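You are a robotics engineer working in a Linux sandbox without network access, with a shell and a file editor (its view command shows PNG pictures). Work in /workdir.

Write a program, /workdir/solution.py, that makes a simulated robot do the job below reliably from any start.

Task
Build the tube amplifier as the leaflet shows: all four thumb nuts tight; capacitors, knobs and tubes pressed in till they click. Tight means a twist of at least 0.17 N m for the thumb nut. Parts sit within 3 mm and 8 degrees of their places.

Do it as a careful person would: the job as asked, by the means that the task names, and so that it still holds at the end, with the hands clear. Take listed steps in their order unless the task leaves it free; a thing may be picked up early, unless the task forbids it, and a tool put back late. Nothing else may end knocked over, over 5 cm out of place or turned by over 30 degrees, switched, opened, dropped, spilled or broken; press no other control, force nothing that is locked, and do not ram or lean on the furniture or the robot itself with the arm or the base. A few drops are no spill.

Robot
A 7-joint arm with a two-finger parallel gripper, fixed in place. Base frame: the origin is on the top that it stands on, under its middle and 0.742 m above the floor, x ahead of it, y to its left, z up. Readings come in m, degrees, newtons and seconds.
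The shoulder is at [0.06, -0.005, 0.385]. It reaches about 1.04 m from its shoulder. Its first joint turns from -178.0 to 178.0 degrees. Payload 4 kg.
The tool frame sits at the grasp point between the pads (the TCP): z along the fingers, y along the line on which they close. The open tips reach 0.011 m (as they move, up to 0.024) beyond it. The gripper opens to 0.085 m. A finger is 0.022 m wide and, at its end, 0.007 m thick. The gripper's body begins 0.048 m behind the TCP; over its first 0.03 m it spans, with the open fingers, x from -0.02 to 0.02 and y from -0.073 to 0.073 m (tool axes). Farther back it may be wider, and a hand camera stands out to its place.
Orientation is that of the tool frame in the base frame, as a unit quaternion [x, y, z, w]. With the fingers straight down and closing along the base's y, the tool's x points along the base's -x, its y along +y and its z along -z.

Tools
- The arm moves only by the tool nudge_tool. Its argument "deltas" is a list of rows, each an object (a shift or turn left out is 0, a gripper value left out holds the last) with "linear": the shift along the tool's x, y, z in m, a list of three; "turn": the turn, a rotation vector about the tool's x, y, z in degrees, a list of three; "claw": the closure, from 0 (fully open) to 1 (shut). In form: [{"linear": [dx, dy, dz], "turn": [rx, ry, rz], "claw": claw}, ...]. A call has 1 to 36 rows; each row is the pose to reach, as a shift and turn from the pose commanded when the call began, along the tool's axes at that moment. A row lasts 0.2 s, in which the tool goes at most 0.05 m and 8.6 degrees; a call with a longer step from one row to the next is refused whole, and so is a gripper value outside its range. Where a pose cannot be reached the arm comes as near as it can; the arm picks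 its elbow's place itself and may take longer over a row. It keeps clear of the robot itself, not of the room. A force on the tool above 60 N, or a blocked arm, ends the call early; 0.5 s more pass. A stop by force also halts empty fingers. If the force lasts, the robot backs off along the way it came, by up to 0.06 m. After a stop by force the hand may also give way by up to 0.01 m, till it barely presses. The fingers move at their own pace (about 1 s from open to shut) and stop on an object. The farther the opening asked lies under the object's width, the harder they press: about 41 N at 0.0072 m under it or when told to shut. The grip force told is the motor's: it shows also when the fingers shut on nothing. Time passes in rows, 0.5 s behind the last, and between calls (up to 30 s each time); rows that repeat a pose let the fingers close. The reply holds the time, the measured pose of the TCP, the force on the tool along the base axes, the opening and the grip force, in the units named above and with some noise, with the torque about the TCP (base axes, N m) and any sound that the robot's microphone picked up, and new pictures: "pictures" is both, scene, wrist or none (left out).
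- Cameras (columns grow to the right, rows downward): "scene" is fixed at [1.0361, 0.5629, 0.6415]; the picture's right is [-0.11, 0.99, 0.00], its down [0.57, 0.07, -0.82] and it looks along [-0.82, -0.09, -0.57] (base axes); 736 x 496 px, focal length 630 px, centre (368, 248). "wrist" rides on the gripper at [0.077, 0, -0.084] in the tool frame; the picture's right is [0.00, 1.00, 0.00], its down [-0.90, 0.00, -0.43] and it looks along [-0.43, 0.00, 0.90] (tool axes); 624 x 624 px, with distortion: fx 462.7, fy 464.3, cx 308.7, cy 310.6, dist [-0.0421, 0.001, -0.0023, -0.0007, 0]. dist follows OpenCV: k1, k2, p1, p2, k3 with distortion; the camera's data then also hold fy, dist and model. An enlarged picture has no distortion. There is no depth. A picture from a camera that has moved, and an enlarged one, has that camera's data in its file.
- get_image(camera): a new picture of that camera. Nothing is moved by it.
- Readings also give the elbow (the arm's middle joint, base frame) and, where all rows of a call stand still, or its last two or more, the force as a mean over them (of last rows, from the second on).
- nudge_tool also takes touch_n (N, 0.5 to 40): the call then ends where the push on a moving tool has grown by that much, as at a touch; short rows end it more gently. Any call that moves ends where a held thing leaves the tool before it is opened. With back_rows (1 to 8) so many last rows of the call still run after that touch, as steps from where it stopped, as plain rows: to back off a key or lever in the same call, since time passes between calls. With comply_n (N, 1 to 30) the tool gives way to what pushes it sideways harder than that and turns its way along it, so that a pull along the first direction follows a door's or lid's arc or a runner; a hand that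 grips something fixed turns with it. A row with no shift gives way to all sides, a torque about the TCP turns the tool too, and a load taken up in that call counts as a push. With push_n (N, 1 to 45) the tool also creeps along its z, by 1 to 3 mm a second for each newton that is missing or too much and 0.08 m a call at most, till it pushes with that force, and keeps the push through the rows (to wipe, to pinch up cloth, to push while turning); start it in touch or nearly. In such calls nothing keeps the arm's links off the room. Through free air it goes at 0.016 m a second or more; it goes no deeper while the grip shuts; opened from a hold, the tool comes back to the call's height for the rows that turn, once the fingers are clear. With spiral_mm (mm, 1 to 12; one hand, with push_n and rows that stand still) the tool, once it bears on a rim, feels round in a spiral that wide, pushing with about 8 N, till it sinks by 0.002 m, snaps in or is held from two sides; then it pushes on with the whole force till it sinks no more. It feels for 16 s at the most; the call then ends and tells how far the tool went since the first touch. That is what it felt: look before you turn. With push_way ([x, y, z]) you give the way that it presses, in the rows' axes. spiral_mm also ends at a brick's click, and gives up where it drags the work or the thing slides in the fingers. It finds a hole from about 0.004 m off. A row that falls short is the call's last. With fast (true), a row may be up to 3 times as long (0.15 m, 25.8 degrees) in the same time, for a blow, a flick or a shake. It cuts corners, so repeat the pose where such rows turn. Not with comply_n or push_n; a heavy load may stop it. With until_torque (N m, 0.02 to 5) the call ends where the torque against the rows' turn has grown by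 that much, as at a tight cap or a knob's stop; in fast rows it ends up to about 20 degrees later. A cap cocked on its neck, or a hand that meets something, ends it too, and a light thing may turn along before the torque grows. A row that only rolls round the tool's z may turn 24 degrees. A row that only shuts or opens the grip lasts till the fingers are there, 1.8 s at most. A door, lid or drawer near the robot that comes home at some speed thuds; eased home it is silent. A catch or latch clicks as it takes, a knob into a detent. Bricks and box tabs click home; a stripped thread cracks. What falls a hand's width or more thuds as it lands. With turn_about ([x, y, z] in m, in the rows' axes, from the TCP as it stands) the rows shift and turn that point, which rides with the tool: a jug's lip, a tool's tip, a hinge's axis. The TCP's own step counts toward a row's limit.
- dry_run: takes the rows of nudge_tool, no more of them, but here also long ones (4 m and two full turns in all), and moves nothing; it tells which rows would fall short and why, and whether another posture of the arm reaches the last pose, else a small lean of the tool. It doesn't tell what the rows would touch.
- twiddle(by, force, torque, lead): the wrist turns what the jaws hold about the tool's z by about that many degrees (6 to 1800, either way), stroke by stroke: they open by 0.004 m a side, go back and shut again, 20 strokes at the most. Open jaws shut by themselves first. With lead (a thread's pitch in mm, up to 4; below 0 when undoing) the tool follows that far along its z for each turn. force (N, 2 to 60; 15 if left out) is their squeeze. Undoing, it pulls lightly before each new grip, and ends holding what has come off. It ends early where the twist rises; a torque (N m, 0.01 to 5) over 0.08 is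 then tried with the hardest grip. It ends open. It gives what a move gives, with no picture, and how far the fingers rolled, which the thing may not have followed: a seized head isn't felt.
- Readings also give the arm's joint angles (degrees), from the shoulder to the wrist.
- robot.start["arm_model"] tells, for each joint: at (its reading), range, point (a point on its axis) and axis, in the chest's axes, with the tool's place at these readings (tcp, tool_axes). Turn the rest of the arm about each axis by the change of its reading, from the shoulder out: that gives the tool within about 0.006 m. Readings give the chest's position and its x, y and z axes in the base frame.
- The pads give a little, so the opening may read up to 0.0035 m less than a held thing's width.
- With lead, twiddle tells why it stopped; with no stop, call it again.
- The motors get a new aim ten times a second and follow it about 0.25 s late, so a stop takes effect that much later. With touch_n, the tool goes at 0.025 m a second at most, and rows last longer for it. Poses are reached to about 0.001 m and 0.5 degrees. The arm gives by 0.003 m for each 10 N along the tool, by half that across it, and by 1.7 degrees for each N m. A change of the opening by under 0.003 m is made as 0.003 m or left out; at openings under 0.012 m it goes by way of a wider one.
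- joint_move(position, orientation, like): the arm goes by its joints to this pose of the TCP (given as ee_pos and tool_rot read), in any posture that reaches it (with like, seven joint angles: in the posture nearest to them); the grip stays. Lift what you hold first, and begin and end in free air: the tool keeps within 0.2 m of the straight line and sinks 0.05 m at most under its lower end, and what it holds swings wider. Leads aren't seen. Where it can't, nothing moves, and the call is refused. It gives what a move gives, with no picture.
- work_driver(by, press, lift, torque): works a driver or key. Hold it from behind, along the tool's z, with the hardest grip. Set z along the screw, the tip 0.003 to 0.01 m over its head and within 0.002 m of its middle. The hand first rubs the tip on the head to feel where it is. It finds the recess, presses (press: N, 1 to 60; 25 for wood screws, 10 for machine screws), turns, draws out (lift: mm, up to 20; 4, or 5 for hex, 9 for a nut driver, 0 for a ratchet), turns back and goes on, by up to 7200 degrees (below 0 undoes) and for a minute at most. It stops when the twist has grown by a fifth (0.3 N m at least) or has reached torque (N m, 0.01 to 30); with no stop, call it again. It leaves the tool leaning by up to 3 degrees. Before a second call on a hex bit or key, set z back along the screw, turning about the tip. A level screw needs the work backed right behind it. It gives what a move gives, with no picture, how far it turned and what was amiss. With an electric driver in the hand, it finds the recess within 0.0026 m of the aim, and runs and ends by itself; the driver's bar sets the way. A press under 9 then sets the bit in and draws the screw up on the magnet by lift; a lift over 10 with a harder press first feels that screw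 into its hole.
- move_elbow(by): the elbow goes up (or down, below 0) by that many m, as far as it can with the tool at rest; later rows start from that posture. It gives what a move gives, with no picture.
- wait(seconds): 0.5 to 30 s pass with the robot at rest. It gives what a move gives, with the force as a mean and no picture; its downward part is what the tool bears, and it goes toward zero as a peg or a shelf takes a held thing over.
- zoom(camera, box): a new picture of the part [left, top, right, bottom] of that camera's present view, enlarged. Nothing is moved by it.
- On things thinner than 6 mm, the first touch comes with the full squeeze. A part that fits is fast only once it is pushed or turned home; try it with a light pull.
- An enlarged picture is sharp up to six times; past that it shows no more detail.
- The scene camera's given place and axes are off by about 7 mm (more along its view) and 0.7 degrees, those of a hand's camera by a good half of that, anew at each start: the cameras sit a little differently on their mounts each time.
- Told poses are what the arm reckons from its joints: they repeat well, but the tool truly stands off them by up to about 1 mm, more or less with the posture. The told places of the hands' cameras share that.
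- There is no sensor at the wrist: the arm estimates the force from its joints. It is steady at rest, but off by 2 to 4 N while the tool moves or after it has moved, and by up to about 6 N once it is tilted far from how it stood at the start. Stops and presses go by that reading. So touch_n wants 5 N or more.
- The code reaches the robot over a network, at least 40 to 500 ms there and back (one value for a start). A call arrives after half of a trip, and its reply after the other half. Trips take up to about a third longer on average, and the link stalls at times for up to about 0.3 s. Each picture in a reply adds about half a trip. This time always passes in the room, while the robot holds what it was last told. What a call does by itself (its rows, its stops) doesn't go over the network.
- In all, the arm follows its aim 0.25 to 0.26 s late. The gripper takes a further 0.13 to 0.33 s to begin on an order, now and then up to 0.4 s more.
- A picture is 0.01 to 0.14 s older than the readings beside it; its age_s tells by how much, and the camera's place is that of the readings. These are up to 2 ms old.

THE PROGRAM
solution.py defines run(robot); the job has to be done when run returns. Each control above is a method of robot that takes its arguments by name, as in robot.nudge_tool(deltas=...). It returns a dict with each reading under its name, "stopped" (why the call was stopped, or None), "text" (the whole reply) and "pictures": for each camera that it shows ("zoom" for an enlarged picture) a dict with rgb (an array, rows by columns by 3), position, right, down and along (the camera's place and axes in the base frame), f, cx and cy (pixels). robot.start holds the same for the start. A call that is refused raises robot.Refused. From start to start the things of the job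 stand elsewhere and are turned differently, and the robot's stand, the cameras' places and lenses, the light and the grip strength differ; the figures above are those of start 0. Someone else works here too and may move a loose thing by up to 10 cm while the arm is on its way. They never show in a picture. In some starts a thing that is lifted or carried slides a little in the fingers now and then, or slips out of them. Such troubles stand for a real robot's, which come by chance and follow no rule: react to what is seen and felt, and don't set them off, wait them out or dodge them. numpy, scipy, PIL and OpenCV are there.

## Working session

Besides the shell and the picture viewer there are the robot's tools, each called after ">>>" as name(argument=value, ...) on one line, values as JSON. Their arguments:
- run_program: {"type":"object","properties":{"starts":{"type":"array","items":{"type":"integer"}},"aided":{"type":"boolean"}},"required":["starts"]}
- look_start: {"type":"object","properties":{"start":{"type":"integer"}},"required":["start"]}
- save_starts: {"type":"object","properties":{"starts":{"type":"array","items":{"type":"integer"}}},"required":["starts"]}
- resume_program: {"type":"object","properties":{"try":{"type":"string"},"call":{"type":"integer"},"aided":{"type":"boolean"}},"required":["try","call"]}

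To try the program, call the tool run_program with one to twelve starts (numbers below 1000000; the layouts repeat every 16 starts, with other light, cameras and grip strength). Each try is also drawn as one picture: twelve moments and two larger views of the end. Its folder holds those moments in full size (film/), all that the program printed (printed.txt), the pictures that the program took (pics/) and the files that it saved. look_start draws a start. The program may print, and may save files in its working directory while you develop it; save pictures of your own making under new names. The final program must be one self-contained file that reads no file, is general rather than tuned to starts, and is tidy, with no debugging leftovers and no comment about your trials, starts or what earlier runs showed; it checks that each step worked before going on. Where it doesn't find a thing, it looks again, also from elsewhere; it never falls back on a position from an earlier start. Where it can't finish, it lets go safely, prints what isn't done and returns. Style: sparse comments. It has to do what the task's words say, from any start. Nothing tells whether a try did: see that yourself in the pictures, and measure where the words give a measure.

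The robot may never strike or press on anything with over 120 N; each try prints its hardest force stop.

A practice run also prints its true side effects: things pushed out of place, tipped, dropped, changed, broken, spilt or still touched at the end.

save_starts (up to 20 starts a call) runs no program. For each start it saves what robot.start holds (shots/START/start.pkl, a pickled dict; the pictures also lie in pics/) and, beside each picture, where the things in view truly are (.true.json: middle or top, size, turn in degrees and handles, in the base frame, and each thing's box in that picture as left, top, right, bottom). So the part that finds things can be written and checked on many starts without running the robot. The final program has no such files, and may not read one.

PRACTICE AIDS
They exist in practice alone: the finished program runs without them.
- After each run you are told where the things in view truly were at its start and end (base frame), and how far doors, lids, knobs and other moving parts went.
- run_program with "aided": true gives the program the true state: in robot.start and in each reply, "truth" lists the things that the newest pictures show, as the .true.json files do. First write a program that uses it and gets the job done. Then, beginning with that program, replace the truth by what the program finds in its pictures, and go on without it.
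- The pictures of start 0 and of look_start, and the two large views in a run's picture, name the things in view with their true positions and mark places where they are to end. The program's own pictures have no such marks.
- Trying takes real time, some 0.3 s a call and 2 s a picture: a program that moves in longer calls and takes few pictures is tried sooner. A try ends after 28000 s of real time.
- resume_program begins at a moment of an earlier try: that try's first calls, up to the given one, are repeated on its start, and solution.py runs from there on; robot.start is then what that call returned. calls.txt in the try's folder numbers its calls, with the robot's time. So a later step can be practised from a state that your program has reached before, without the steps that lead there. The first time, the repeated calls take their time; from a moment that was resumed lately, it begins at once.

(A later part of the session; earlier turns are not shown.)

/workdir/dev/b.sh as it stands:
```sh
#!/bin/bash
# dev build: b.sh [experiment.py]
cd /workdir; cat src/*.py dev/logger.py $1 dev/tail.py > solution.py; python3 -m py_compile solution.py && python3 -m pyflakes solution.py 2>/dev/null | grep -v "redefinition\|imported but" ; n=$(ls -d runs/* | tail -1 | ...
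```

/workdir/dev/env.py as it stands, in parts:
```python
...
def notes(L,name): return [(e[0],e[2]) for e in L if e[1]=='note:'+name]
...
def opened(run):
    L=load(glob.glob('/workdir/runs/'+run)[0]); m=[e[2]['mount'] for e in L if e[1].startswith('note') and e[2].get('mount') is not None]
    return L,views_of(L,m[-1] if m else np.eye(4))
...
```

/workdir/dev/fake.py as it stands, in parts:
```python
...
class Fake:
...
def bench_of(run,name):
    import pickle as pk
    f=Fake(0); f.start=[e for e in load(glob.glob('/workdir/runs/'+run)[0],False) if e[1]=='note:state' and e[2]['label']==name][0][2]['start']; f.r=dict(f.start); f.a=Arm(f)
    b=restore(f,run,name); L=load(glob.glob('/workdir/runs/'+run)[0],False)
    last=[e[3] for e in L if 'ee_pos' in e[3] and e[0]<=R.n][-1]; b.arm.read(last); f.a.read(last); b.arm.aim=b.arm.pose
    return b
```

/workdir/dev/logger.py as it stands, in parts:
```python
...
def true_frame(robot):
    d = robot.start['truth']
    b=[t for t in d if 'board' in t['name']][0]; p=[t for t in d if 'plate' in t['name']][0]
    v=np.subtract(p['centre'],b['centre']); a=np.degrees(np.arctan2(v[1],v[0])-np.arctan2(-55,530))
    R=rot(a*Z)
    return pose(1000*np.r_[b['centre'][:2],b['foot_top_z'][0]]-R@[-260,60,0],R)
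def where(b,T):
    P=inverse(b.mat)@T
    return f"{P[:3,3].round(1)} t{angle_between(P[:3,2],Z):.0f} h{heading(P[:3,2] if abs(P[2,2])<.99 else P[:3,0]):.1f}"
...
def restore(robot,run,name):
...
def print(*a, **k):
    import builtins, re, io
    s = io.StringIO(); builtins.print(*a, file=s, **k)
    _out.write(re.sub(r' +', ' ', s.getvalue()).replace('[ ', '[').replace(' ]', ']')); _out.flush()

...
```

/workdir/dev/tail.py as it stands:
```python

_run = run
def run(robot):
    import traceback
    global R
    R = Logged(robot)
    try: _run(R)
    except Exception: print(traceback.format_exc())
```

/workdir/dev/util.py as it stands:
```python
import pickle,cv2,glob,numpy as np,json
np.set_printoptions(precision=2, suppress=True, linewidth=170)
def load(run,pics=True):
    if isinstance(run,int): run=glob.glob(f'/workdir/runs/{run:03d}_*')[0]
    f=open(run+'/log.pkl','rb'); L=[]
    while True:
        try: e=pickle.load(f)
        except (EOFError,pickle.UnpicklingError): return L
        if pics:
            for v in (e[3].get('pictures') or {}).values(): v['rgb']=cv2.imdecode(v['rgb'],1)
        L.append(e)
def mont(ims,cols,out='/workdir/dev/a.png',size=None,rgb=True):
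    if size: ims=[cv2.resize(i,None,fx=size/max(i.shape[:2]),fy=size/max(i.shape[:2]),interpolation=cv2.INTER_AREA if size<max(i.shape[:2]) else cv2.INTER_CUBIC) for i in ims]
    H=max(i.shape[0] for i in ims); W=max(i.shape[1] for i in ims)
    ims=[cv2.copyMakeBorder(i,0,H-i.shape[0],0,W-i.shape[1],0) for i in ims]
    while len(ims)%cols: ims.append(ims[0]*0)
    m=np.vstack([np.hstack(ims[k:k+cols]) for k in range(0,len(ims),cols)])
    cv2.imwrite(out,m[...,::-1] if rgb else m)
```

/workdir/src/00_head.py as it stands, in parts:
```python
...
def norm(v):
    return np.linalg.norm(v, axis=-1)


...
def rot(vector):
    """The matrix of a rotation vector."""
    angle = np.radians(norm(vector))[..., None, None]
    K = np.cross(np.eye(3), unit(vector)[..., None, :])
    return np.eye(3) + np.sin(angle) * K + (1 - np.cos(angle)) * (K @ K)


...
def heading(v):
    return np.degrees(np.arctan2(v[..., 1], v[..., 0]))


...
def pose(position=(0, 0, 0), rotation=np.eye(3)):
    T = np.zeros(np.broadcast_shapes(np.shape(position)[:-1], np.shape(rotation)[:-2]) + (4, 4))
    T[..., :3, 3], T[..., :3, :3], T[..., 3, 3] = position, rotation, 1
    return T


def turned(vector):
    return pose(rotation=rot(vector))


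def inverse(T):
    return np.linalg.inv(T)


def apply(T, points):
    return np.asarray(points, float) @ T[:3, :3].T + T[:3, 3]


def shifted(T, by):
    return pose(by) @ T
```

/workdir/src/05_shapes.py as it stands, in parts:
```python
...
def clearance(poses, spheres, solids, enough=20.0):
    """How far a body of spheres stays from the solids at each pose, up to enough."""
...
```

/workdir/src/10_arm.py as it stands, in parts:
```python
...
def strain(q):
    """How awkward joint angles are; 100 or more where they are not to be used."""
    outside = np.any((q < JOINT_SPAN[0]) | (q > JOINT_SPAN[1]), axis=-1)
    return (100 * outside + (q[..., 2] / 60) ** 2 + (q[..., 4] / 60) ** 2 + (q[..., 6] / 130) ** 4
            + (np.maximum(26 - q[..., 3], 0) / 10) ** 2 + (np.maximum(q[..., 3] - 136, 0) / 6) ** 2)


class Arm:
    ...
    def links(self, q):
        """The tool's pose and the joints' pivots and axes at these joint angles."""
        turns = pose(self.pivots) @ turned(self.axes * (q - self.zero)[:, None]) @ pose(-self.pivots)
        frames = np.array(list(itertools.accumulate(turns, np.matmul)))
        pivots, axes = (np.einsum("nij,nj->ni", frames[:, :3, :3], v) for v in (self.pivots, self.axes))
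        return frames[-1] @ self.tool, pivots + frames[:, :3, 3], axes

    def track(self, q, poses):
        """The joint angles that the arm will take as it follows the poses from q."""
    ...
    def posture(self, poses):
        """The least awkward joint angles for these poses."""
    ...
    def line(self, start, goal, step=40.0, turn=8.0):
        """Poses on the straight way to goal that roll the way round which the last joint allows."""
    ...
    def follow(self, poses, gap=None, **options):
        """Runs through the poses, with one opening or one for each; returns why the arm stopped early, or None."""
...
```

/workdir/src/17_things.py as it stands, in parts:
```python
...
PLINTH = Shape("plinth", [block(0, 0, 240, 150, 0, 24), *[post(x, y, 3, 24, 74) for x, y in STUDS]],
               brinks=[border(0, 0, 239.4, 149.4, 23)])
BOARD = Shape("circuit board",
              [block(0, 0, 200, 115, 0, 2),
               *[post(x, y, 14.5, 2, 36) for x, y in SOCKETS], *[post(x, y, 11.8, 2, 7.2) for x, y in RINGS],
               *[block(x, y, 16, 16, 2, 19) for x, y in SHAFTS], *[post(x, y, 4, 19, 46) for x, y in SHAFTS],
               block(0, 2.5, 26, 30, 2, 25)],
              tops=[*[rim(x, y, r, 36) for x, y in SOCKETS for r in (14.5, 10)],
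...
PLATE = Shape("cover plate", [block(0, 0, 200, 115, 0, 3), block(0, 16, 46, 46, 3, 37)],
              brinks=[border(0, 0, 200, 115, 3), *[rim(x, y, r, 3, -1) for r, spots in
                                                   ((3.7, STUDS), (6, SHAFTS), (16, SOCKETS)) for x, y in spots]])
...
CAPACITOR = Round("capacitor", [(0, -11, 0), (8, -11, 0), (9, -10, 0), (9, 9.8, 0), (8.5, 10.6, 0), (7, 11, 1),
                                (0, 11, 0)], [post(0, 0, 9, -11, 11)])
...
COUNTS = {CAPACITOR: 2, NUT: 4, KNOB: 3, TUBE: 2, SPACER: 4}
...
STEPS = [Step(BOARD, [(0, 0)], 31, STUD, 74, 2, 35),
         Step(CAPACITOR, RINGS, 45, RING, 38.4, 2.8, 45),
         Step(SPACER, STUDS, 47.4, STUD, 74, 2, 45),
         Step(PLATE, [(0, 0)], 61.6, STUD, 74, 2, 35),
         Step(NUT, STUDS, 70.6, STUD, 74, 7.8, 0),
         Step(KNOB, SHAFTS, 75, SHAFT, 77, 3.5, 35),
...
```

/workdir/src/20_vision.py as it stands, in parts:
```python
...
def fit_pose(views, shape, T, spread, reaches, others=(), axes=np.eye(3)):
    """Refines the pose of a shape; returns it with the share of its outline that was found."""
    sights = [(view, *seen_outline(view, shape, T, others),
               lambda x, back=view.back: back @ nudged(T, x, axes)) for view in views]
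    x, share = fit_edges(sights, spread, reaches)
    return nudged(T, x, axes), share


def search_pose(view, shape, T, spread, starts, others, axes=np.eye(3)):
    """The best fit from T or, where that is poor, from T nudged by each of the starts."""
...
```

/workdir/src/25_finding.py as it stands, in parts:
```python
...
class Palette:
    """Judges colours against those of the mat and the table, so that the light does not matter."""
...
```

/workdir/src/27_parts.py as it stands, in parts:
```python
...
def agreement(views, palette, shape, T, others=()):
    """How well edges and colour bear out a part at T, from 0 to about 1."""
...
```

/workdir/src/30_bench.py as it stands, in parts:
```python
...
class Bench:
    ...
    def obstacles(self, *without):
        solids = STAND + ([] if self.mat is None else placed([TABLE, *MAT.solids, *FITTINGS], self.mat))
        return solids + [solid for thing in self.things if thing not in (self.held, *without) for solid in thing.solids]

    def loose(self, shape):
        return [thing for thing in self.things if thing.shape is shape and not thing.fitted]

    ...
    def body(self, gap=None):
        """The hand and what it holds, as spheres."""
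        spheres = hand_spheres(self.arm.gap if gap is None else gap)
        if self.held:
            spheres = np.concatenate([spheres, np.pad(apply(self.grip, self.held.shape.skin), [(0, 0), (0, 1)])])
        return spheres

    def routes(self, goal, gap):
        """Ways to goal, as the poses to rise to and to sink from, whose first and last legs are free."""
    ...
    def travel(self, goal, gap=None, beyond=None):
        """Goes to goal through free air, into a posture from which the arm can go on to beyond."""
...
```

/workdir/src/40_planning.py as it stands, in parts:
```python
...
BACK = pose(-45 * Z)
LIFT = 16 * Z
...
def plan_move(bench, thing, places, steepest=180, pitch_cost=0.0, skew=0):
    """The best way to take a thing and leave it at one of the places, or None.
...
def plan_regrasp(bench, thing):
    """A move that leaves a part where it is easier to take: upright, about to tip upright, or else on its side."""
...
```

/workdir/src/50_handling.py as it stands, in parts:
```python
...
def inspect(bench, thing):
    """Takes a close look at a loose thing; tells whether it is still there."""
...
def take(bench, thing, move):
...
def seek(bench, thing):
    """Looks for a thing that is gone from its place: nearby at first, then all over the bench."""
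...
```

View /workdir/dev/a.png

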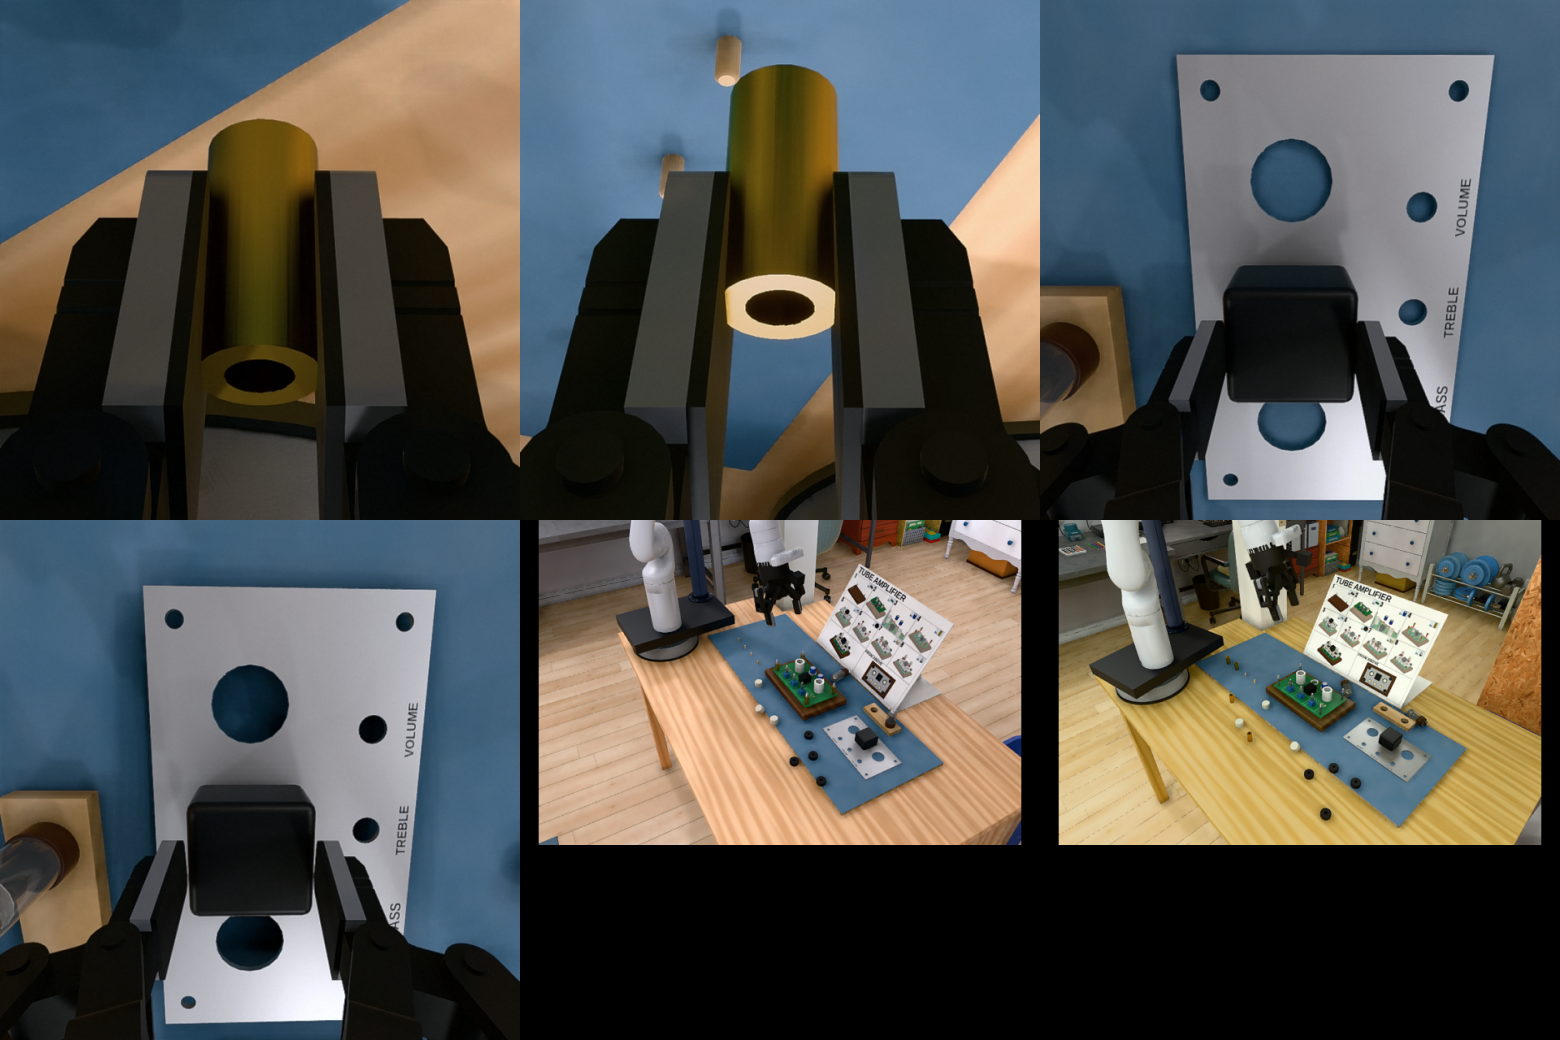

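```bash
cd /workdir; grep -v "^STATE" runs/023_start73/out.txt | cut -c1-230 | awk '/== capac/{p=1} p' | head -8; grep -v "^STATE" runs/023_start69/out.txt | cut -c1-230 | tail -12;  grep -v "^STATE" runs/023_start70/out.txt | cut -c1-200 | awk '/== tube/{p=1} p'; grep STATE runs/023_start73/out.txt runs/023_start69/out.txt
```

```text
== capacitor (21, 43) t 154.2
inspect capacitor 0.64 [-134.7 131.5 9.1] t89 h-151.9 up 1.03 ERR[-0.8 0.8 -0.3]
 JOINTS [93. 81. -32. 116. -45. -91. 14.]  take 30 8.5 0.97 [0.06 -0.]  lag [0.3 -0.5 -0.2] gap 17.5 30.0 [0.5 -1.9 0.5]
 grip 0.94 [-0.1 -0. -0.] [-0.4 0.5 0.3] ERR[0.2 -0. 0.2]
TROUBLE capacitor: there is no free way 91
 grip 0.92 [-0. 0. 0.] [-0.1 0.1 0.] ERR[-0.6 -0.1 0.5]
 lag [-0.3 -0.3 -0.3]  put [0.57 0.35 0.27] [-134.6 131.5 9.1] t89 h-151.9
 JOINTS [82. 30. 0. 98. 7. 39. 45.] plinth 0.97 [0.6 -9. 31.] t0 h0.0
 JOINTS [58. 33. 0. 95. 5. 41. 51.] plinth 0.79 [-0.1 -13.1 31.] t0 h-0.8
inspect capacitor 0.04 [-7.9 122.8 2.1] t0 h-11.9 S capacitor 0.54 0.54 [-84.6 135.8 7.8] t87 h1.2
inspect capacitor 0.69 [-84.3 134.2 8.7] t90 h-177.2 up 1.02 ERR[-0.7 0.5 0.1]
TROUBLE capacitor: there is no free way 226
plinth 0.92 [0.3 -12.6 31.] t0 h-0.8
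inspect capacitor 0.56 [-83.7 134.9 10.] t91 h-174.5 up 1.02 ERR[-0.2 1.3 1.4]
 JOINTS [69. 84. -37. 94. -61. -91. 22.]  take 30 8.8 0.92 [-0.93 -1.14]  lag [-0.3 -0.5 -0.] gap 17.5 37.1 [1.3 1.5 1.8]
 grip 0.94 [-0.1 0.3 1.] [-0.6 -0.4 0.3] ERR[-1.1 -0.1 0.7]
TROUBLE capacitor: there is no free way 246
 grip 0.97 [-0.1 0. 0.1] [-0. 0.1 0.] ERR[-0.7 0.4 0.5]
 lag [-0.2 0.8 -0.1]  put [0.41 -0.3 -0.53] [-84.8 133.9 10.] t91 h-174.5
Not done: capacitor, spacer, spacer, spacer, spacer, cover plate, thumb nut, thumb nut, thumb nut, thumb nut, knob, knob, knob, tube, tube
== tube (55, 16) t 1686.1
inspect tube 0.57 [185.4 115.5 37.] t0 h4.6 up 1 ERR[0.2 -0.4 -1.]
 take -10 1.1 0.54 [-1.76 -0.73] TROUBLE tube: the tube is not where it was 624
plinth 0.55 [0.1 -9.8 61.6] t0 h0.5
inspect tube 0.64 [185.5 115.7 37.1] t0 h4.6 up 1 ERR[0.4 -0.2 -0.9]
 take -10 1.1 0.82 [-0.27 -0.1]  lag [-0.9 -0. -0.2] gap 24.9 43.2 [0. 0.2 1.2]
 grip 0.86 [1.1 0. -1.3] [0.3 -0.5 0.] ERR[-0.3 0.2 1.]
 grip 0.76 [0.4 0.2 -0.5] [0.6 -0.7 0.1] ERR[0.6 0.4 1.8]
 mark 0.95 [0.77 0.07]
 lag [-0. 0.2 0.2]  > [0.3 0.1 2.5] F [1.2 0.9 1.] T [0.03, 0.32, -0.19] 24.9 stopped in row 10: touch
 lag [0.1 0.1 0.5]  > [0.2 0.5 0.8] F [0. 1.9 0.6] T [-0.29, 0.0, 0.0] 0.0 stopped in row 16: touch
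 > [0.7 0.9 -0.8] F [-3.7 -2.1 19.7] T [-0.24, 0.28, -0.11] 0.0 heard: snap
 seat 0.82 [0.1 -0.3 -0.4] 0.3 home ERR[0.4 -0.4 -0.]
== tube (-55, 16) t 1760.6
inspect tube 0.51 [265.1 153.3 12.8] t93 h7.0 up 1 ERR[0.7 -0.1 -1.2]
 take 120 5.9 0.53 [-0.24 -0.05] TROUBLE tube: the tube is not where it was 669
plinth 0.55 [0.2 -9.8 61.6] t0 h0.6
inspect tube 0.52 [265. 153.2 12.4] t92 h7.0 up 1 ERR[0.6 -0.2 -1.6]
 take 120 6.2 0.58 [0.38 0.08]  lag [0.1 0.2 0.5] gap 24.3 42.8 [0.4 1.7 -1.6]
 grip 0.62 [-0.2 -0.1 0.] [0. 0.2 0.] ERR[1.1 0.1 -1.]
 grip 0.66 [-0. -0. 0.9] [0.1 0.9 0.2] ERR[-1. 0.3 -1.2]
 lag [0.1 0. -0.2]  put [0.13 0.33 -1.48] [120. -210. 4.6] t92 h-168.6
inspect tube 0.44 [120.5 -210.2 3.8] t92 h-168.3 up 1 ERR[-0.3 0.1 -0.2]
 take 30 4.0 0.68 [0.91 0.14]  lag [0.7 -0.6 0.1] gap 24.9 42.6 [0.4 3.5 -3.9]
 grip 0.69 [-0.1 0. 0.4] [-0.1 -1. 0.1] ERR[0.4 0.6 -0.9]
TROUBLE tube: there is no free way 708
 grip 0.71 [-0.1 0.1 0.2] [0.3 0.3 -0.2] ERR[0.3 0.1 -1.4]
 lag [-0.2 0.4 0.1]  put [-0.21 -0.35 -0.53] [121.4 -209.9 3.8] t92 h-168.3
 JOINTS [6. 23. -16. 107. -7. 33. -28.] plinth 0.58 [0.5 -9.9 61.6] t0 h0.4
inspect tube 0.42 [120.2 -210.4 3.8] t92 h-168.5 up 1 ERR[-0.6 -0.1 -0.3]
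 take 30 3.9 0.67 [0.81 -0.1]  lag [0.1 0. -0.1] gap 24.9 42.8 [-0.1 3.5 -2.9]
 grip 0.7 [-0.3 -0.1 0.1] [-0.2 -0.9 0.1] ERR[1. 0.1 -0.8]
 grip 0.67 [-0.2 0.1 0.] [0. 2.2 -0.] ERR[-0.8 -0.9 -0.5]
 mark 1.0 [0.43 0.9]
 lag [-0.3 0.1 0.1]  > [-0.2 -0.7 0.9] F [0.8 -2.4 3.2] T [0.02, 0.25, -0.08] 24.9 stopped in row 11: touch
 lag [-0.2 -1.1 -0.3]  > [0.8 0.9 0.8] F [-0.2 1.1 2.3] T [-0.13, -0.11, -0.15] 0.0 stopped in row 16: touch
 > [1. 1.2 -0.6] F [-3.8 -2.8 20.8] T [-0.22, 0.07, -0.04] 0.0 heard: snap
 seat 0.72 [0.4 -0.6 -0.6] 0.2 home ERR[-0.3 0.1 -0.]
The amplifier is built.
runs/023_start73/out.txt:STATE 17 call 43
runs/023_start73/out.txt:STATE 16 call 76
runs/023_start69/out.txt:STATE 17 call 110
runs/023_start69/out.txt:STATE 16 call 143
runs/023_start69/out.txt:STATE 15 call 199
```

```bash
cd /workdir; cat dev/plantest.py; cat dev/hard.py; cat > dev/t.py <<'EOF'
from fake import *
b=bench_of('023_start73','16')
arm=b.arm
t=min(b.loose(CAPACITOR),key=lambda t:norm(t.T[:3,3]-apply(b.mat,[-134,131,9])))
t.T=b.mat@pose([-134.7,131.5,9.1],rot(-151.9*Z)@rot(89*Y))
st=STEPS[1]; place=b.things[0].T@pose([21,43,45])
m=plan_move(b,t,[place],st.steepest,.05) or plan_regrasp(b,t)
print(m.pitch,m.cost,arm.posture(m.take),arm.posture(m.leave),where(b,m.leave@m.grip))
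b.travel(m.take@BACK,m.gap,m.take); arm.follow(arm.line(arm.aim,m.take),18); b.held,b.grip=t,m.grip; arm.follow(arm.line(arm.aim,shifted(arm.aim,LIFT)))
print(arm.joints)
goal=shifted(m.leave,40*Z); beyond=m.leave
path=lambda *s: np.concatenate([arm.line(a, c, 12, 4) for a, c in zip(s, s[1:])])
for rise,sink in b.routes(goal,None):
    q=arm.track(arm.joints,path(arm.aim,rise,sink,goal,beyond)); up=arm.track(arm.joints,path(arm.aim,rise)); down=arm.track(arm.posture(beyond),path(beyond,goal,sink))
    swept=np.array([arm.links(q)[0] for q in np.linspace(up[-1],down[-1],50)])
    print(rise[2,3],clearance(path(rise,sink),b.body(),b.obstacles(),15).min(),q.min(0).round(),q.max(0).round(),up[-1].round(),strain(down).max().round(),clearance(swept,b.body(),b.obstacles(),40).min())
EOF
python3 dev/t.py
```

```text
from fake import *
import time
res=pickle.load(open('dev/fits.pkl','rb')); rng=np.random.default_rng(int(sys.argv[1]))
ST=[(BOARD,[(0,0)],31,35),(CAPACITOR,RINGS,44,45),(SPACER,STUDS,47,45),(PLATE,[(0,0)],61,35),(NUT,STUDS,79,0),(KNOB,SHAFTS,74,35),(TUBE,SOCKETS,92,60)]
for n in map(int,sys.argv[2:]):
    r=Fake(n); b=Bench(r); b.mat=true_frame(r); b.unknown=[]
    for sh,name in((PLINTH,'plinth'),(BOARD,'circuit'),(PLATE,'plate')): b.things.append(Thing(sh,true_pose(r.start,name)))
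    P=b.things[0].T
    if P[:3,0]@b.mat[:3,0]<0: P=P@turned(180*Z)
    for t in r.start['truth']:
        if t['name'] in KIND:
            sh=KIND[t['name']]; c=1000*np.array(t['centre'])
            Ts=pose(c,rot(rng.uniform(0,360,12)[:,None]*Z)@rot(t['tilt']*Y))
            so=[s for s in b.obstacles()]; room=clearance(Ts,np.pad(sh.skin,[(0,0),(0,1)]),so); T=Ts[np.minimum(room,-1.5).argmax()]
            for s,t2,ns,T2 in res:
                if int(s)%16==n and norm((T2[:3,3]-c)[:2])<6 and t['tilt'] and sys.argv[1]=='0': T=pose(c,T2[:3,:3])
            b.things.append(Thing(sh,T))
    o=f'{n}:'; t0=time.time()
    for sh,spots,z,steep in ST:
        for (x,y),th in zip(spots,[t for t in b.things if t.shape is sh]):
            goal=P@pose([x,y,z]); tl=angle_between(th.T[:3,2],Z); s=''
            for k in range(4):
                m=plan_move(b,th,[goal],steep,1/20); d=m is not None
                m=m or plan_regrasp(b,th)
                if not m: s+=f' FAIL{apply(inverse(b.mat),th.T[:3,3]).round()}{round(heading((inverse(b.mat)@th.T)[:3,2]))}'; break
                th.T=m.leave@m.grip; s+=f"({m.cost:.0f} p{angle_between(m.grip[:3,2],-Z):.0f} l{angle_between(m.take[:3,2],-Z):.0f}{'' if d else '>'+str(round(angle_between(th.T[:3,2],Z)))}{'E' if abs(m.grip[1,2])>.5 else ''}{' s%d'%(m.gap-m.width-10) if m.gap-m.width>11 else ''})"
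                if d: break
            if k>1 or not m or ' s' in s or m.cost>11: o+=f" {sh.name[-5:]}{tl:.0f}"+s
            th.T=goal
    print(o,round(time.time()-t0))
from fake import *
def setup(n):
    r=Fake(n); b=Bench(r); b.mat=true_frame(r); b.unknown=[]
    for sh,name in((PLINTH,'plinth'),): b.things.append(Thing(sh,true_pose(r.start,name)))
    b.things.append(Thing(PLATE,b.things[0].T@pose(61*Z)))
    return r,b
def show(b,m):
    if not m: return None
    return f"cost {m.cost:.1f} pitch {m.pitch} w {m.width:.0f} gap {m.gap:.0f} lean {angle_between(m.take[:3,2],-Z):.0f} toward {heading(-(inverse(b.mat)@m.take)[:3,2]):.0f} q {b.arm.posture(m.take).round()}"
if __name__=='__main__':
  for n,sh,p,tilt,hs in ((0,TUBE,(249,181,9),104,(50,70,90,110,130)),(11,TUBE,(240,214,4),92,(37,)),(13,TUBE,(275,276,5),92,(180,))):
    r,b=setup(n)
    for h in hs:
        th=Thing(sh,b.mat@pose(p,rot(h*Z)@rot(tilt*Y))); print(n,h,show(b,plan_regrasp(b,th)))
30 8.404078795676057 [93. 80.88 -31.43 115.86 -44.84 -90.51 13.94] [93. 73.07 12.93 49.93 12.67 75.07 51.16] [20.9 33.4 45.] t0 h20.0
 JOINTS [93. 81. -31. 116. -45. -91. 14.] [93.05 79.47 -31.7 116.5 -45.67 -90.08 14.27]
120.0 15.0 [72. 56. -43. 49. -118. -94. 15.] [93. 79. -32. 121. -47. -56. 213.] [91. 69. -36. 121. -51. -88. 18.] 0.0 -36.87922205389312
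170.0 15.0 [71. 51. -47. 49. -118. -98. 15.] [93. 79. -32. 124. -46. -59. 214.] [90. 62. -39. 124. -56. -86. 22.] 0.0 -45.58121295249606
230.0 15.0 [69. 45. -51. 46. -117. -104. 15.] [93. 80. -32. 124. -46. -62. 217.] [88. 53. -44. 124. -62. -82. 29.] 0.0 -37.957311442608045
320.0 15.0 [67. 36. -57. 36. -117. -114. 15.] [93. 81. -32. 124. -47. -65. 224.] [83. 40. -50. 122. -73. -75. 41.] 0.0 -10.075059422816352
420.0 15.0 [65. 26. -62. 10. -117. -126. 15.] [93. 82. -32. 124. -47. -66. 244.] [76. 27. -57. 115. -86. -69. 59.] 103.0 40.0
```

```bash
cd /workdir; grep STATE runs/023_start71/out.txt | tr '\n' ' '; cat > dev/r.py <<'EOF'
def run(robot):
    b=restore(robot,'023_start71','16'); arm=b.arm
    t=b.loose(CAPACITOR)[0]
    def tru(p):
        r=R.get_image(camera='scene'); d=[x for x in r['truth'] if 'capac' in x['name']]
        x=min(d,key=lambda x:norm(1000*np.array(x['centre'])-p)); c=1000*np.array(x['centre'])
        print('   ',R.wait(seconds=.5)['time'],apply(inverse(b.mat),c).round(),x['tilt']); return c
    for h,v in ((25,15),(100,1),(100,15),(25,40)):
        inspect(b,t)
        place=b.mat@pose([-20,-300,0],rot(90*Z)@rot(90*Y))
        m=plan_move(b,t,[place,place@turned(180*X)]); take(b,t,m)
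        b.travel(shifted(m.leave,h*Z))
        P=[shifted(arm.aim,k*v*b.mat[:3,0]) for k in range(1,6)]
        arm.follow(P,[None,30,30,30,30]); b.held=None; c=arm.pose[:3,3]; print('drop',h,v*5,where(b,arm.pose))
        for k in range(6): c=tru(c)
        t.T=pose(c); seek(b,t); t=b.things[-1]
EOF
dev/b.sh dev/r.py
```

```text
STATE 17 call 59 STATE 16 call 91 STATE 15 call 148 STATE 14 call 204 STATE 13 call 234 STATE 12 call 261 STATE 11 call 288 STATE 10 call 318 STATE 9 call 350 STATE 8 call 386 STATE 7 call 422 STATE 6 call 458 STATE 5 call 494 STATE 4 call 529 STATE 3 call 564 STATE 2 call 598 STATE 1 call 653 
```

>>> resume_program(try="023_start71", call=91, aided=true)

```text
start 71: the program ran to its end; ended at 388 s after 124 calls; force stops 0; side effects: none; picture: runs/024_start71/film.png
truly, at the start (base frame, m): amplifier plinth middle [0.447, 0.222, 0.041], turned -12.0 degrees; circuit board middle [0.206, 0.344, 0.027], turned -12.0 degrees; cover plate middle [0.714, 0.182, 0.023], turned -12.0 degrees; brass spacer middle [0.134, 0.119, 0.009], turned -154.0 degrees; brass spacer middle [0.154, 0.217, 0.018], turned -12.0 degrees; brass spacer middle [0.242, 0.038, 0.009], turned 125.0 degrees; brass spacer middle [0.463, 0.074, 0.018], turned -1.0 degrees; capacitor middle [0.415, 0.359, 0.013], turned 158.0 degrees; capacitor middle [0.366, 0.354, 0.013], turned 133.0 degrees; thumb nut middle [0.616, 0.055, 0.01], turned -178.0 degrees; thumb nut middle [0.612, -0.006, 0.001], turned -16.0 degrees; thumb nut middle [0.761, 0.046, 0.01], turned 80.0 degrees; thumb nut middle [0.715, -0.004, 0.001], turned 61.0 degrees; amplifier tube middle [0.607, 0.292, 0.017], turned 153.0 degrees; amplifier tube middle [0.828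, 0.402, 0.008], turned 32.0 degrees; control knob middle [0.398, 0.007, 0.004], turned 8.0 degrees
truly, at the end (base frame, m): amplifier plinth middle [0.447, 0.222, 0.041], turned -12.0 degrees; circuit board middle [0.447, 0.223, 0.058], turned -12.0 degrees; cover plate middle [0.714, 0.182, 0.023], turned -12.0 degrees; brass spacer middle [0.457, -0.075, 0.001], turned -12.0 degrees; brass spacer middle [0.154, 0.217, 0.018], turned -12.0 degrees; brass spacer middle [0.242, 0.038, 0.009], turned 125.0 degrees; brass spacer middle [0.463, 0.074, 0.018], turned -1.0 degrees; capacitor middle [0.357, -0.115, 0.006], turned -33.0 degrees; capacitor middle [0.366, 0.354, 0.013], turned 133.0 degrees; thumb nut middle [0.616, 0.055, 0.01], turned -178.0 degrees; thumb nut middle [0.612, -0.006, 0.001], turned -16.0 degrees; thumb nut middle [0.761, 0.046, 0.01], turned 80.0 degrees; thumb nut middle [0.715, -0.004, 0.001], turned 61.0 degrees; amplifier tube middle [0.607, 0.292, 0.017], turned 153.0 degrees; amplifier tube middle [0.828, 0.402, 0.008], turned 32.0 degrees; control knob middle [0.398, 0.007, 0.004], turned 8.0 degrees
```

```bash
cd /workdir; cat runs/024*/out.txt | cut -c1-200
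```

```text
inspect capacitor 0.66 [-59. 117.4 9.] t87 h79.7 up -1.05 ERR[-0.4 0.7 -0.2]
 take 90 1.2 1.0 [-0.23 -0.61]  lag [0. -0.1 0.2] gap 17.5 31.6 [-0.6 0.4 0.1]
 grip 1.0 [0.4 -0.1 -0.2] [0. -2. -0.1] ERR[-0.5 -0.1 0.5]
drop 25 75 [55.1 -300.2 45.3] t179 h89.7
 227.1 [-7. -294. 0.] 90
 228.8 [-7. -294. 0.] 90
 230.4 [-7. -294. 0.] 90
 232.0 [-7. -294. 0.] 90
 233.6 [-7. -294. 0.] 90
 235.2 [-7. -294. 0.] 90
S capacitor 0.64 0.64 [-7.1 -294.1 -0.8] t88 h-101.6
inspect capacitor 0.68 [-6.7 -294. 0.1] t87 h78.7 up -1.05 ERR[0.5 0.2 -0.1]
 take 105 2.1 0.89 [-0.24 -0.2]  lag [0.1 0.3 -0.2] gap 17.5 32.1 [-0.7 0.5 1.3]
 grip 0.97 [-0.2 -0.1 -0.3] [0. -1.4 0.] ERR[0.4 1. 0.7]
drop 100 5 [-15.5 -295.3 121.2] t165 h-90.4
 269.5 [-19. -359. 2.] 0
 271.1 [-19. -359. 2.] 0
 272.7 [-19. -359. 2.] 0
 274.3 [-19. -359. 2.] 0
 275.9 [-19. -359. 2.] 0
 277.6 [-19. -359. 2.] 0
inspect spacer 0.73 [-285.4 -174.2 5.1] t0 h11.7 up 1.0 ERR[-0.2 1. -0.1]
 take -55 8.4 0.99 [-0.18 -0.02]  lag [0.4 -0.3 0.2] gap 12.4 32.0 [4.3 0. -1.]
 grip 1.0 [0.2 -0.1 -0.2] [0.4 0.1 0.6] ERR[-0.1 0.7 0.2]
drop 100 75 [55. -311.3 121.4] t145 h90.4
 323.4 [-19. -359. 2.] 0
 325.0 [-19. -359. 2.] 0
 326.6 [-19. -359. 2.] 0
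 328.2 [-19. -359. 2.] 0
 329.8 [-19. -359. 2.] 0
 331.4 [-19. -359. 2.] 0
S spacer 0.56 0.56 [14.1 -290.1 -3.4] t89 h-94.9
inspect spacer 0.6 [14.6 -290.1 -2.9] t90 h-95.9 up -0.0 ERR[0.1 0.7 -0.1]
 take -90 2.0 0.95 [-0.36 -0.28]  lag [0.1 -0.1 -0.2] gap 12.0 32.1 [-1.1 -0.4 0.5]
 grip 1.0 [-0. -0.1 -0.1] [0. -0.1 -0.3] ERR[-0.2 0.1 -0.2]
drop 25 200 [180.2 -295.4 47.7] t180 h90.2
 371.1 [-19. -359. 2.] 0
 372.8 [-19. -359. 2.] 0
 374.4 [-19. -359. 2.] 0
 376.0 [-19. -359. 2.] 0
 377.6 [-19. -359. 2.] 0
 379.2 [-19. -359. 2.] 0
S spacer 0.59 0.59 [69.5 -298.8 -3.] t90 h-90.4
```

```bash
cd /workdir
cat > dev/t.py <<'EOF'
from fake import *
res=pickle.load(open('dev/fits.pkl','rb'))
for n in range(16):
    r=Fake(n); M=inverse(true_frame(r)); s=apply(M,r.a.shoulder)
    o=f'{n} sh{s[:2].round()} yaw{heading(M[:3,0]):.0f} '
    for t in r.start['truth']:
        c=apply(M,1000*np.array(t['centre']))
        if 'tube' in t['name'] or 'capac' in t['name'] or 'plinth' in t['name']:
            h=[round(heading((M@T2)[:3,2])) for s_,t2,ns,T2 in res if int(s_)%16==n and norm((T2[:3,3]-1000*np.array(t['centre']))[:2])<6]
            o+=f" {t['name'].split()[-1][0]}{c[:2].round().astype(int)}t{t['tilt']}"+(f"h{h[0]}" if h and t['tilt'] else '')+(f"d{norm((c-s)[:2]):.0f}" if 'tube' in t['name'] else '')
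    print(o)
EOF
python3 dev/t.py
```

```text
0 sh[-441. -350.] yaw-42 p[0 -10]t0 c[-89 131]t90 c[-32 119]t90 t[95 106]t92d704 t[249 181]t104d871
1 sh[-446. -323.] yaw-0 p[0 -10]t0 c[-112 102]t90h92 c[104 102]t90h-119 t[44 137]t92h-156d671 t[255 115]t0d827
2 sh[-401. -298.] yaw3 p[0 -10]t0 c[-84 144]t90 c[-135 136]t90 t[8 121]t92d585 t[255 115]t0d775
3 sh[-420. -348.] yaw-10 p[1 -10]t0 c[-9 120]t90h46 c[-87 140]t90h-58 t[99 135]t92h-84d709 t[255 114]t0d818
4 sh[-366. -296.] yaw13 p[0 -11]t0 c[-71 128]t90 c[101 122]t90 t[49 110]t92d581 t[271 153]t92d779
5 sh[-439. -347.] yaw-12 p[0 -10]t0 c[-56 120]t90 c[1 132]t90 t[95 107]t92d700 t[255 114]t0d833
6 sh[-410. -317.] yaw5 p[0 -10]t0 c[36 104]t90h-147 c[132 129]t90h60 t[185 116]t0d735 t[264 155]t92h7d823
7 sh[-333. -307.] yaw12 p[1 -10]t0 c[-58 117]t90h79 c[-105 102]t90h56 t[143 91]t92h88d620 t[337 244]t92h135d867
8 sh[-402. -292.] yaw-2 p[0 -10]t0 c[-136 101]t90 c[30 120]t0 t[86 125]t92d643 t[343 249]t92d920
9 sh[-421. -353.] yaw-34 p[0 -11]t0 c[-135 132]t90 c[-20 111]t90 t[32 131]t92d663 t[255 115]t0d822
10 sh[-421. -368.] yaw-32 p[0 -10]t0 c[-61 89]t90h-162 c[-112 105]t90h-8 t[87 135]t92h-76d715 t[255 115]t0d832
11 sh[-431. -327.] yaw-32 p[0 -10]t0 c[-148 -41]t90h-21 c[-67 90]t90h121 t[123 123]t92h-46d714 t[240 214]t92h37d862
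12 sh[-418. -311.] yaw-9 p[0 -11]t0 c[-137 135]t90h-104 c[53 92]t90h-147 t[144 127]t92h-99d712 t[318 170]t107h98d879
13 sh[-437. -337.] yaw-13 p[0 -10]t0 c[96 111]t90h-149 c[-127 143]t90h103 t[37 100]t92h138d645 t[275 276]t92h180d940
14 sh[-366. -351.] yaw-12 p[22 -3]t0 c[-5 113]t90h-84 c[30 120]t0 t[89 130]t92h-124d662 t[253 155]t92h176d799
15 sh[-388. -335.] yaw3 p[-11 -50]t0 c[-70 141]t90h69 c[135 98]t90h178 t[79 131]t92h71d660 t[255 114]t0d785
```

```bash
cd /workdir; cat > dev/t.py <<'EOF'
from env import *
S={x.name:x for x in (PLINTH,BOARD,PLATE,*COUNTS)}
D=collections.defaultdict(list); rng=np.random.default_rng(0)
for run in sorted(glob.glob('runs/023_*')):
    L,V=opened(run[5:]); st=notes(L,'state')[0][1]; pal=Palette.__new__(Palette); vars(pal).update(st['pal'])
    for kind in ('take','grip'):
      for n,k in notes(L,kind):
        sh=S[k['shape']]; v=V[n]; T0=k['T'] if kind=='take' else v.tool@k['grip']; out=[]
        for d in (0,9):
            T=shifted(T0,d*(rot(rng.uniform(0,360)*Z)@X if kind=='take' else Z))
            if kind=='take': T,share=search_pose(v,sh,T,[2,2,0 if sh in COUNTS else 1,*[3*(sh in COUNTS)]*2,3],[],[])
            else: T,share=search_pose(v,sh,T,[2,.5,1,1,5,1],[],v.blinds,v.tool[:3,:3])
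            loose=fit_pose([v],sh,T,[0]*6,[1.5],v.blinds)[1]
            out+=[share,loose,agreement([v],pal,sh,T,v.blinds) if sh in COUNTS else 0,norm((T-T0)[:3,3])]
        D[kind,sh.name].append(out)
pickle.dump(dict(D),open('dev/tk.pkl','wb'))
for k,a in sorted(D.items()):
    a=np.array(a); w=a[a[:,7]>4]
    print(k,len(a),len(w))
    for j,nm in enumerate(('share','loose','agree')): print('   ',nm,np.sort(a[:,j])[:4],'med',np.median(a[:,j]).round(2),'| wrong',np.sort(w[:,4+j])[-4:])
EOF
time python3 dev/t.py
```

```text
('grip', 'capacitor') 59 59
 share [0.91 0.92 0.92 0.92] med 0.99 | wrong [0.53 0.53 0.54 0.56]
 loose [0.84 0.84 0.86 0.88] med 1.0 | wrong [0.7 0.7 0.71 0.72]
 agree [0.26 0.35 0.36 0.38] med 0.51 | wrong [0.36 0.37 0.39 0.45]
('grip', 'circuit board') 16 16
 share [0.2 0.97 0.98 0.98] med 0.98 | wrong [0.26 0.27 0.28 0.28]
 loose [0.39 0.97 0.98 0.98] med 0.99 | wrong [0.42 0.44 0.44 0.49]
 agree [0. 0. 0. 0.] med 0.0 | wrong [0. 0. 0. 0.]
('grip', 'cover plate') 8 8
 share [0.13 0.14 0.96 1.] med 1.0 | wrong [0.32 0.36 0.38 0.42]
 loose [0.1 0.24 0.97 1.] med 1.0 | wrong [0.4 0.56 0.59 0.67]
 agree [0. 0. 0. 0.] med 0.0 | wrong [0. 0. 0. 0.]
('grip', 'knob') 12 12
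 share [0.76 0.84 0.86 0.86] med 0.87 | wrong [0.55 0.56 0.58 0.75]
 loose [0.89 0.9 0.91 0.98] med 0.99 | wrong [0.28 0.34 0.34 0.64]
 agree [0.24 0.28 0.32 0.34] med 0.37 | wrong [0.06 0.07 0.07 0.33]
('grip', 'spacer') 47 47
 share [0.19 0.24 0.41 0.82] med 1.0 | wrong [0.5 0.52 0.58 0.77]
 loose [0.24 0.32 0.51 0.83] med 1.0 | wrong [0.48 0.48 0.68 0.78]
 agree [0.05 0.07 0.2 0.34] med 0.44 | wrong [0.09 0.13 0.31 0.4]
('grip', 'thumb nut') 24 24
 share [0.7 0.73 0.79 0.81] med 0.86 | wrong [0.56 0.6 0.6 0.6]
 loose [0.8 0.8 0.86 0.87] med 0.95 | wrong [0.38 0.38 0.65 0.73]
 agree [0.49 0.52 0.52 0.56] med 0.6 | wrong [0.19 0.21 0.31 0.33]
('grip', 'tube') 16 16
 share [0.5 0.52 0.57 0.59] med 0.64 | wrong [0.44 0.45 0.45 0.49]
 loose [0.69 0.78 0.78 0.8] med 0.85 | wrong [0.64 0.64 0.66 0.73]
 agree [0.28 0.31 0.31 0.34] med 0.38 | wrong [0.19 0.19 0.21 0.23]
('take', 'capacitor') 31 31
 share [0. 0.78 0.83 0.89] med 0.98 | wrong [0.47 0.48 0.5 0.52]
 loose [0. 0.88 0.89 0.9] med 0.99 | wrong [0.4 0.41 0.45 0.46]
 agree [-0.01 0.48 0.59 0.66] med 0.72 | wrong [0.23 0.23 0.23 0.31]
('take', 'circuit board') 8 8
 share [0.94 0.94 0.96 0.96] med 0.97 | wrong [0.22 0.25 0.29 0.42]
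 loose [1. 1. 1. 1.] med 1.0 | wrong [0.36 0.38 0.45 0.47]
 agree [0. 0. 0. 0.] med 0.0 | wrong [0. 0. 0. 0.]
('take', 'cover plate') 7 7
 share [1. 1. 1. 1.] med 1.0 | wrong [0.32 0.36 0.37 0.49]
 loose [1. 1. 1. 1.] med 1.0 | wrong [0.32 0.4 0.41 0.56]
 agree [0. 0. 0. 0.] med 0.0 | wrong [0. 0. 0. 0.]
('take', 'knob') 6 6
 share [0.59 0.65 0.67 0.67] med 0.67 | wrong [0.24 0.37 0.42 0.44]
 loose [0.91 0.91 0.95 0.97] med 0.96 | wrong [0.19 0.24 0.27 0.34]
 agree [0.64 0.64 0.64 0.65] med 0.64 | wrong [0.07 0.1 0.16 0.16]
('take', 'spacer') 23 23
 share [0.64 0.75 0.91 0.91] med 0.97 | wrong [0.35 0.37 0.38 0.42]
 loose [0.66 0.82 0.95 0.98] med 0.99 | wrong [0.26 0.27 0.33 0.41]
 agree [0.36 0.46 0.67 0.68] med 0.73 | wrong [0.09 0.09 0.09 0.14]
('take', 'thumb nut') 15 15
 share [0.46 0.5 0.51 0.53] med 0.74 | wrong [0.37 0.39 0.46 0.49]
 loose [0.79 0.8 0.8 0.8] med 0.9 | wrong [0.29 0.29 0.3 0.33]
 agree [0.47 0.49 0.51 0.51] med 0.6 | wrong [0.16 0.17 0.18 0.2]
('take', 'tube') 10 10
 share [0.51 0.52 0.57 0.66] med 0.67 | wrong [0.32 0.32 0.33 0.4]
 loose [0.79 0.82 0.83 0.83] med 0.83 | wrong [0.56 0.62 0.65 0.71]
 agree [0.17 0.45 0.49 0.5] med 0.52 | wrong [0.1 0.11 0.12 0.15]
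real	0m22.049s
user	0m21.052s
sys	0m1.164s
```

```bash
cd /workdir; cat > dev/moves.py <<'EOF'
# list changes of true places (aided logs)
from env import *
for run in sorted(glob.glob('runs/'+sys.argv[1])):
    L=load(run,False); last={}; M=inverse(notes(L,'state')[0][1]['mat'])
    for e in L:
        for t in e[3].get('truth') or []:
            if not any(k in t['name'] for k in sys.argv[2:]): continue
            c=apply(M,1000*np.array(t['centre'])); old=last.setdefault(t['name'],[])
            if all(norm(c-o)>1.9 for o in old):
                if e[0]: print(run[5:],e[0],t['name'],c.round(),t['tilt'],t['yaw'])
                old.append(c)
EOF
python3 dev/moves.py '023*' plinth; python3 dev/moves.py '023_start69' capac; grep -v "^STATE" runs/023_start69/out.txt | cut -c1-200 | awk '/== circ/{p=1} p' | head -40; grep -A6 "== circ" runs/023*/out.txt | grep grip | cut -c1-120 | awk '$4!~/0\.[0-9]*$/ || 1' | sort -k3 | head -30 | grep -v "\[-\?0\.[0-9]* -\?0\.[0-9]* -\?0\.[0-9]*\] \["
```

```text
023_start69 155 capacitor [-56. 115. 25.] 90 -62.0
023_start69 157 capacitor [-1. -369. 39.] 91 54.0
023_start69 159 capacitor [-0. -371. 20.] 90 50.0
023_start69 160 capacitor [-0. -372. 13.] 90 50.0
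023_start69 161 capacitor [-1. -370. 4.] 90 50.0
023_start69 162 capacitor [-0. -371. -0.] 90 50.0
023_start69 176 capacitor [-0. -372. 17.] 90 50.0
023_start69 178 capacitor [20. 28. 86.] 0 117.0
023_start69 181 capacitor [20. 30. 64.] 0 117.0
023_start69 182 capacitor [21. 29. 57.] 0 117.0
023_start69 183 capacitor [21. 30. 54.] 0 117.0
023_start69 184 capacitor [21. 30. 52.] 0 118.0
023_start69 185 capacitor [21. 30. 46.] 0 118.0
023_start69 206 capacitor [-51. 131. 9.] 90 -76.0
023_start69 208 capacitor [-84. 134. 9.] 90 107.0
023_start69 245 capacitor [-84. 134. 25.] 90 109.0
023_start69 247 capacitor [-84. 134. 75.] 90 108.0
023_start69 248 capacitor [-84. 134. 49.] 90 108.0
023_start69 250 capacitor [-84. 134. 30.] 90 108.0
023_start69 252 capacitor [-84. 133. 14.] 90 108.0
== circuit board (0, 0) t 188.7
studs 0.74 [1.8 -1.06 -0.] ERR[-0.1 0. 0.4] -0.8
inspect circuit board 0.97 [-261.3 57.4 -0.] t0 h-0.8
 take 0 0.5 0.89 [0.79 -0.1]  lag [-0.1 0.1 0.] gap 25.8 36.6 [2. 0.3 -0.8]
 grip 0.99 [0.6 0.3 -0.5] [0.1 0. 0.9] ERR[-0.7 0. 0.6] -0.7
 grip 0.99 [0.1 0. 6.1] [-0. 0.9 0.] ERR[-0.5 0.6 1.8] -0.8
 lag [0.1 -0.3 0.2]  > [0. 1. 0.3] F [-0.4 -1.1 13.1] T [-0.49, 0.35, -0.02] 25.8 
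 seat 0.99 [0.3 0.4 0.4] 0.0 home ERR[-0.1 -1. 0.4] -0.8
== capacitor (21, 43) t 237.6
inspect capacitor 0.71 [-55.1 116.3 8.9] t90 h14.9 up 1.02 ERR[-0.5 1. 0.3]
 take -90 1.8 0.83 [-0.84 -0.82]  lag [1.1 0.1 -0.5] gap 17.5 36.7 [2.1 0.1 0.1]
 grip 0.97 [0.5 0.3 -0.2] [-0. -0.3 0.9] ERR[-0.1 0.4 0.1]
 grip 1.0 [0. 0. -0.] [0. -0. -0.] ERR[0.3 0.3 0.4]
 lag [0.4 -0.3 0.2]  put [-0.06 0.22 0.1] [0. -370. 0.] t90 h127.3
inspect capacitor 0.7 [-0.2 -370.8 -1.3] t90 h128.1 up 1.02 ERR[-0.1 -0.2 -0.9]
 take 30 11.2 0.95 [-0.8 0.06]  lag [0.7 0.2 0.6] gap 17.5 36.9 [1.1 0.7 -0.3]
 grip 0.92 [0.6 0.3 -0.7] [-0.5 -0.5 0.3] ERR[-1.2 0.1 -0.6]
 grip 0.97 [-0. -0. 0.] [-0. 0.2 0.] ERR[0.2 0.1 0.8]
 mark 0.99 [-0.21 0.92]
 lag [0.1 -0.1 -0.6]  > [-0.1 0.6 1.3] F [1.1 0.1 0.1] T [-0.2, -0.03, -0.06] 17.5 stopped in row 6: touch
 lag [-0.2 0.3 -0.6]  > [0.1 -0.1 0.9] F [2.4 1. 0.7] T [-0.34, 0.17, -0.06] 0.0 stopped in row 16: touch
 > [1. 0.3 -0.5] F [-4.3 -4.9 25.5] T [-0.6, 0.29, -0.01] 0.0 heard: snap
 seat 0.99 [0.6 0.1 0.4] 0.2 home ERR[-0.1 0.2 0.4]
== capacitor (-21, 43) t 331.5
inspect capacitor 0.6 [1.7 128.9 9.5] t90 h-175.1 up 1.01 ERR[0.5 1.1 0.9]
 JOINTS [59. 84. -38. 91. -54. -86. 30.]  take 30 8.5 0.03 [2.69 -0.29] TROUBLE capacitor: the capacitor is not where it was 207
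 JOINTS [58. 33. 0. 95. 5. 41. 51.] plinth 0.79 [-0.1 -13.1 31.] t0 h-0.8
inspect capacitor 0.04 [-7.9 122.8 2.1] t0 h-11.9 S capacitor 0.54 0.54 [-84.6 135.8 7.8] t87 h1.2
inspect capacitor 0.69 [-84.3 134.2 8.7] t90 h-177.2 up 1.02 ERR[-0.7 0.5 0.1]
TROUBLE capacitor: there is no free way 226
plinth 0.92 [0.3 -12.6 31.] t0 h-0.8
inspect capacitor 0.56 [-83.7 134.9 10.] t91 h-174.5 up 1.02 ERR[-0.2 1.3 1.4]
 JOINTS [69. 84. -37. 94. -61. -91. 22.]  take 30 8.8 0.92 [-0.93 -1.14]  lag [-0.3 -0.5 -0.] gap 17.5 37.1 [1.3 1.5 1.8]
 grip 0.94 [-0.1 0.3 1.] [-0.6 -0.4 0.3] ERR[-1.1 -0.1 0.7]
TROUBLE capacitor: there is no free way 246
 grip 0.97 [-0.1 0. 0.1] [-0. 0.1 0.] ERR[-0.7 0.4 0.5]
 lag [-0.2 0.8 -0.1]  put [0.41 -0.3 -0.53] [-84.8 133.9 10.] t91 h-174.5
Not done: capacitor, spacer, spacer, spacer, spacer, cover plate, thumb nut, thumb nut, thumb nut, thumb nut, knob, knob, knob, tube, tube
runs/023_start66/out.txt- grip 0.98 [0.1 0. 2.5] [-0.1 0.5 -0.2] ERR[-0.1 -0.3 0.7] 0.4
runs/023_start69/out.txt- grip 0.99 [0.1 0. 6.1] [-0. 0.9 0.] ERR[-0.5 0.6 1.8] -0.8
```

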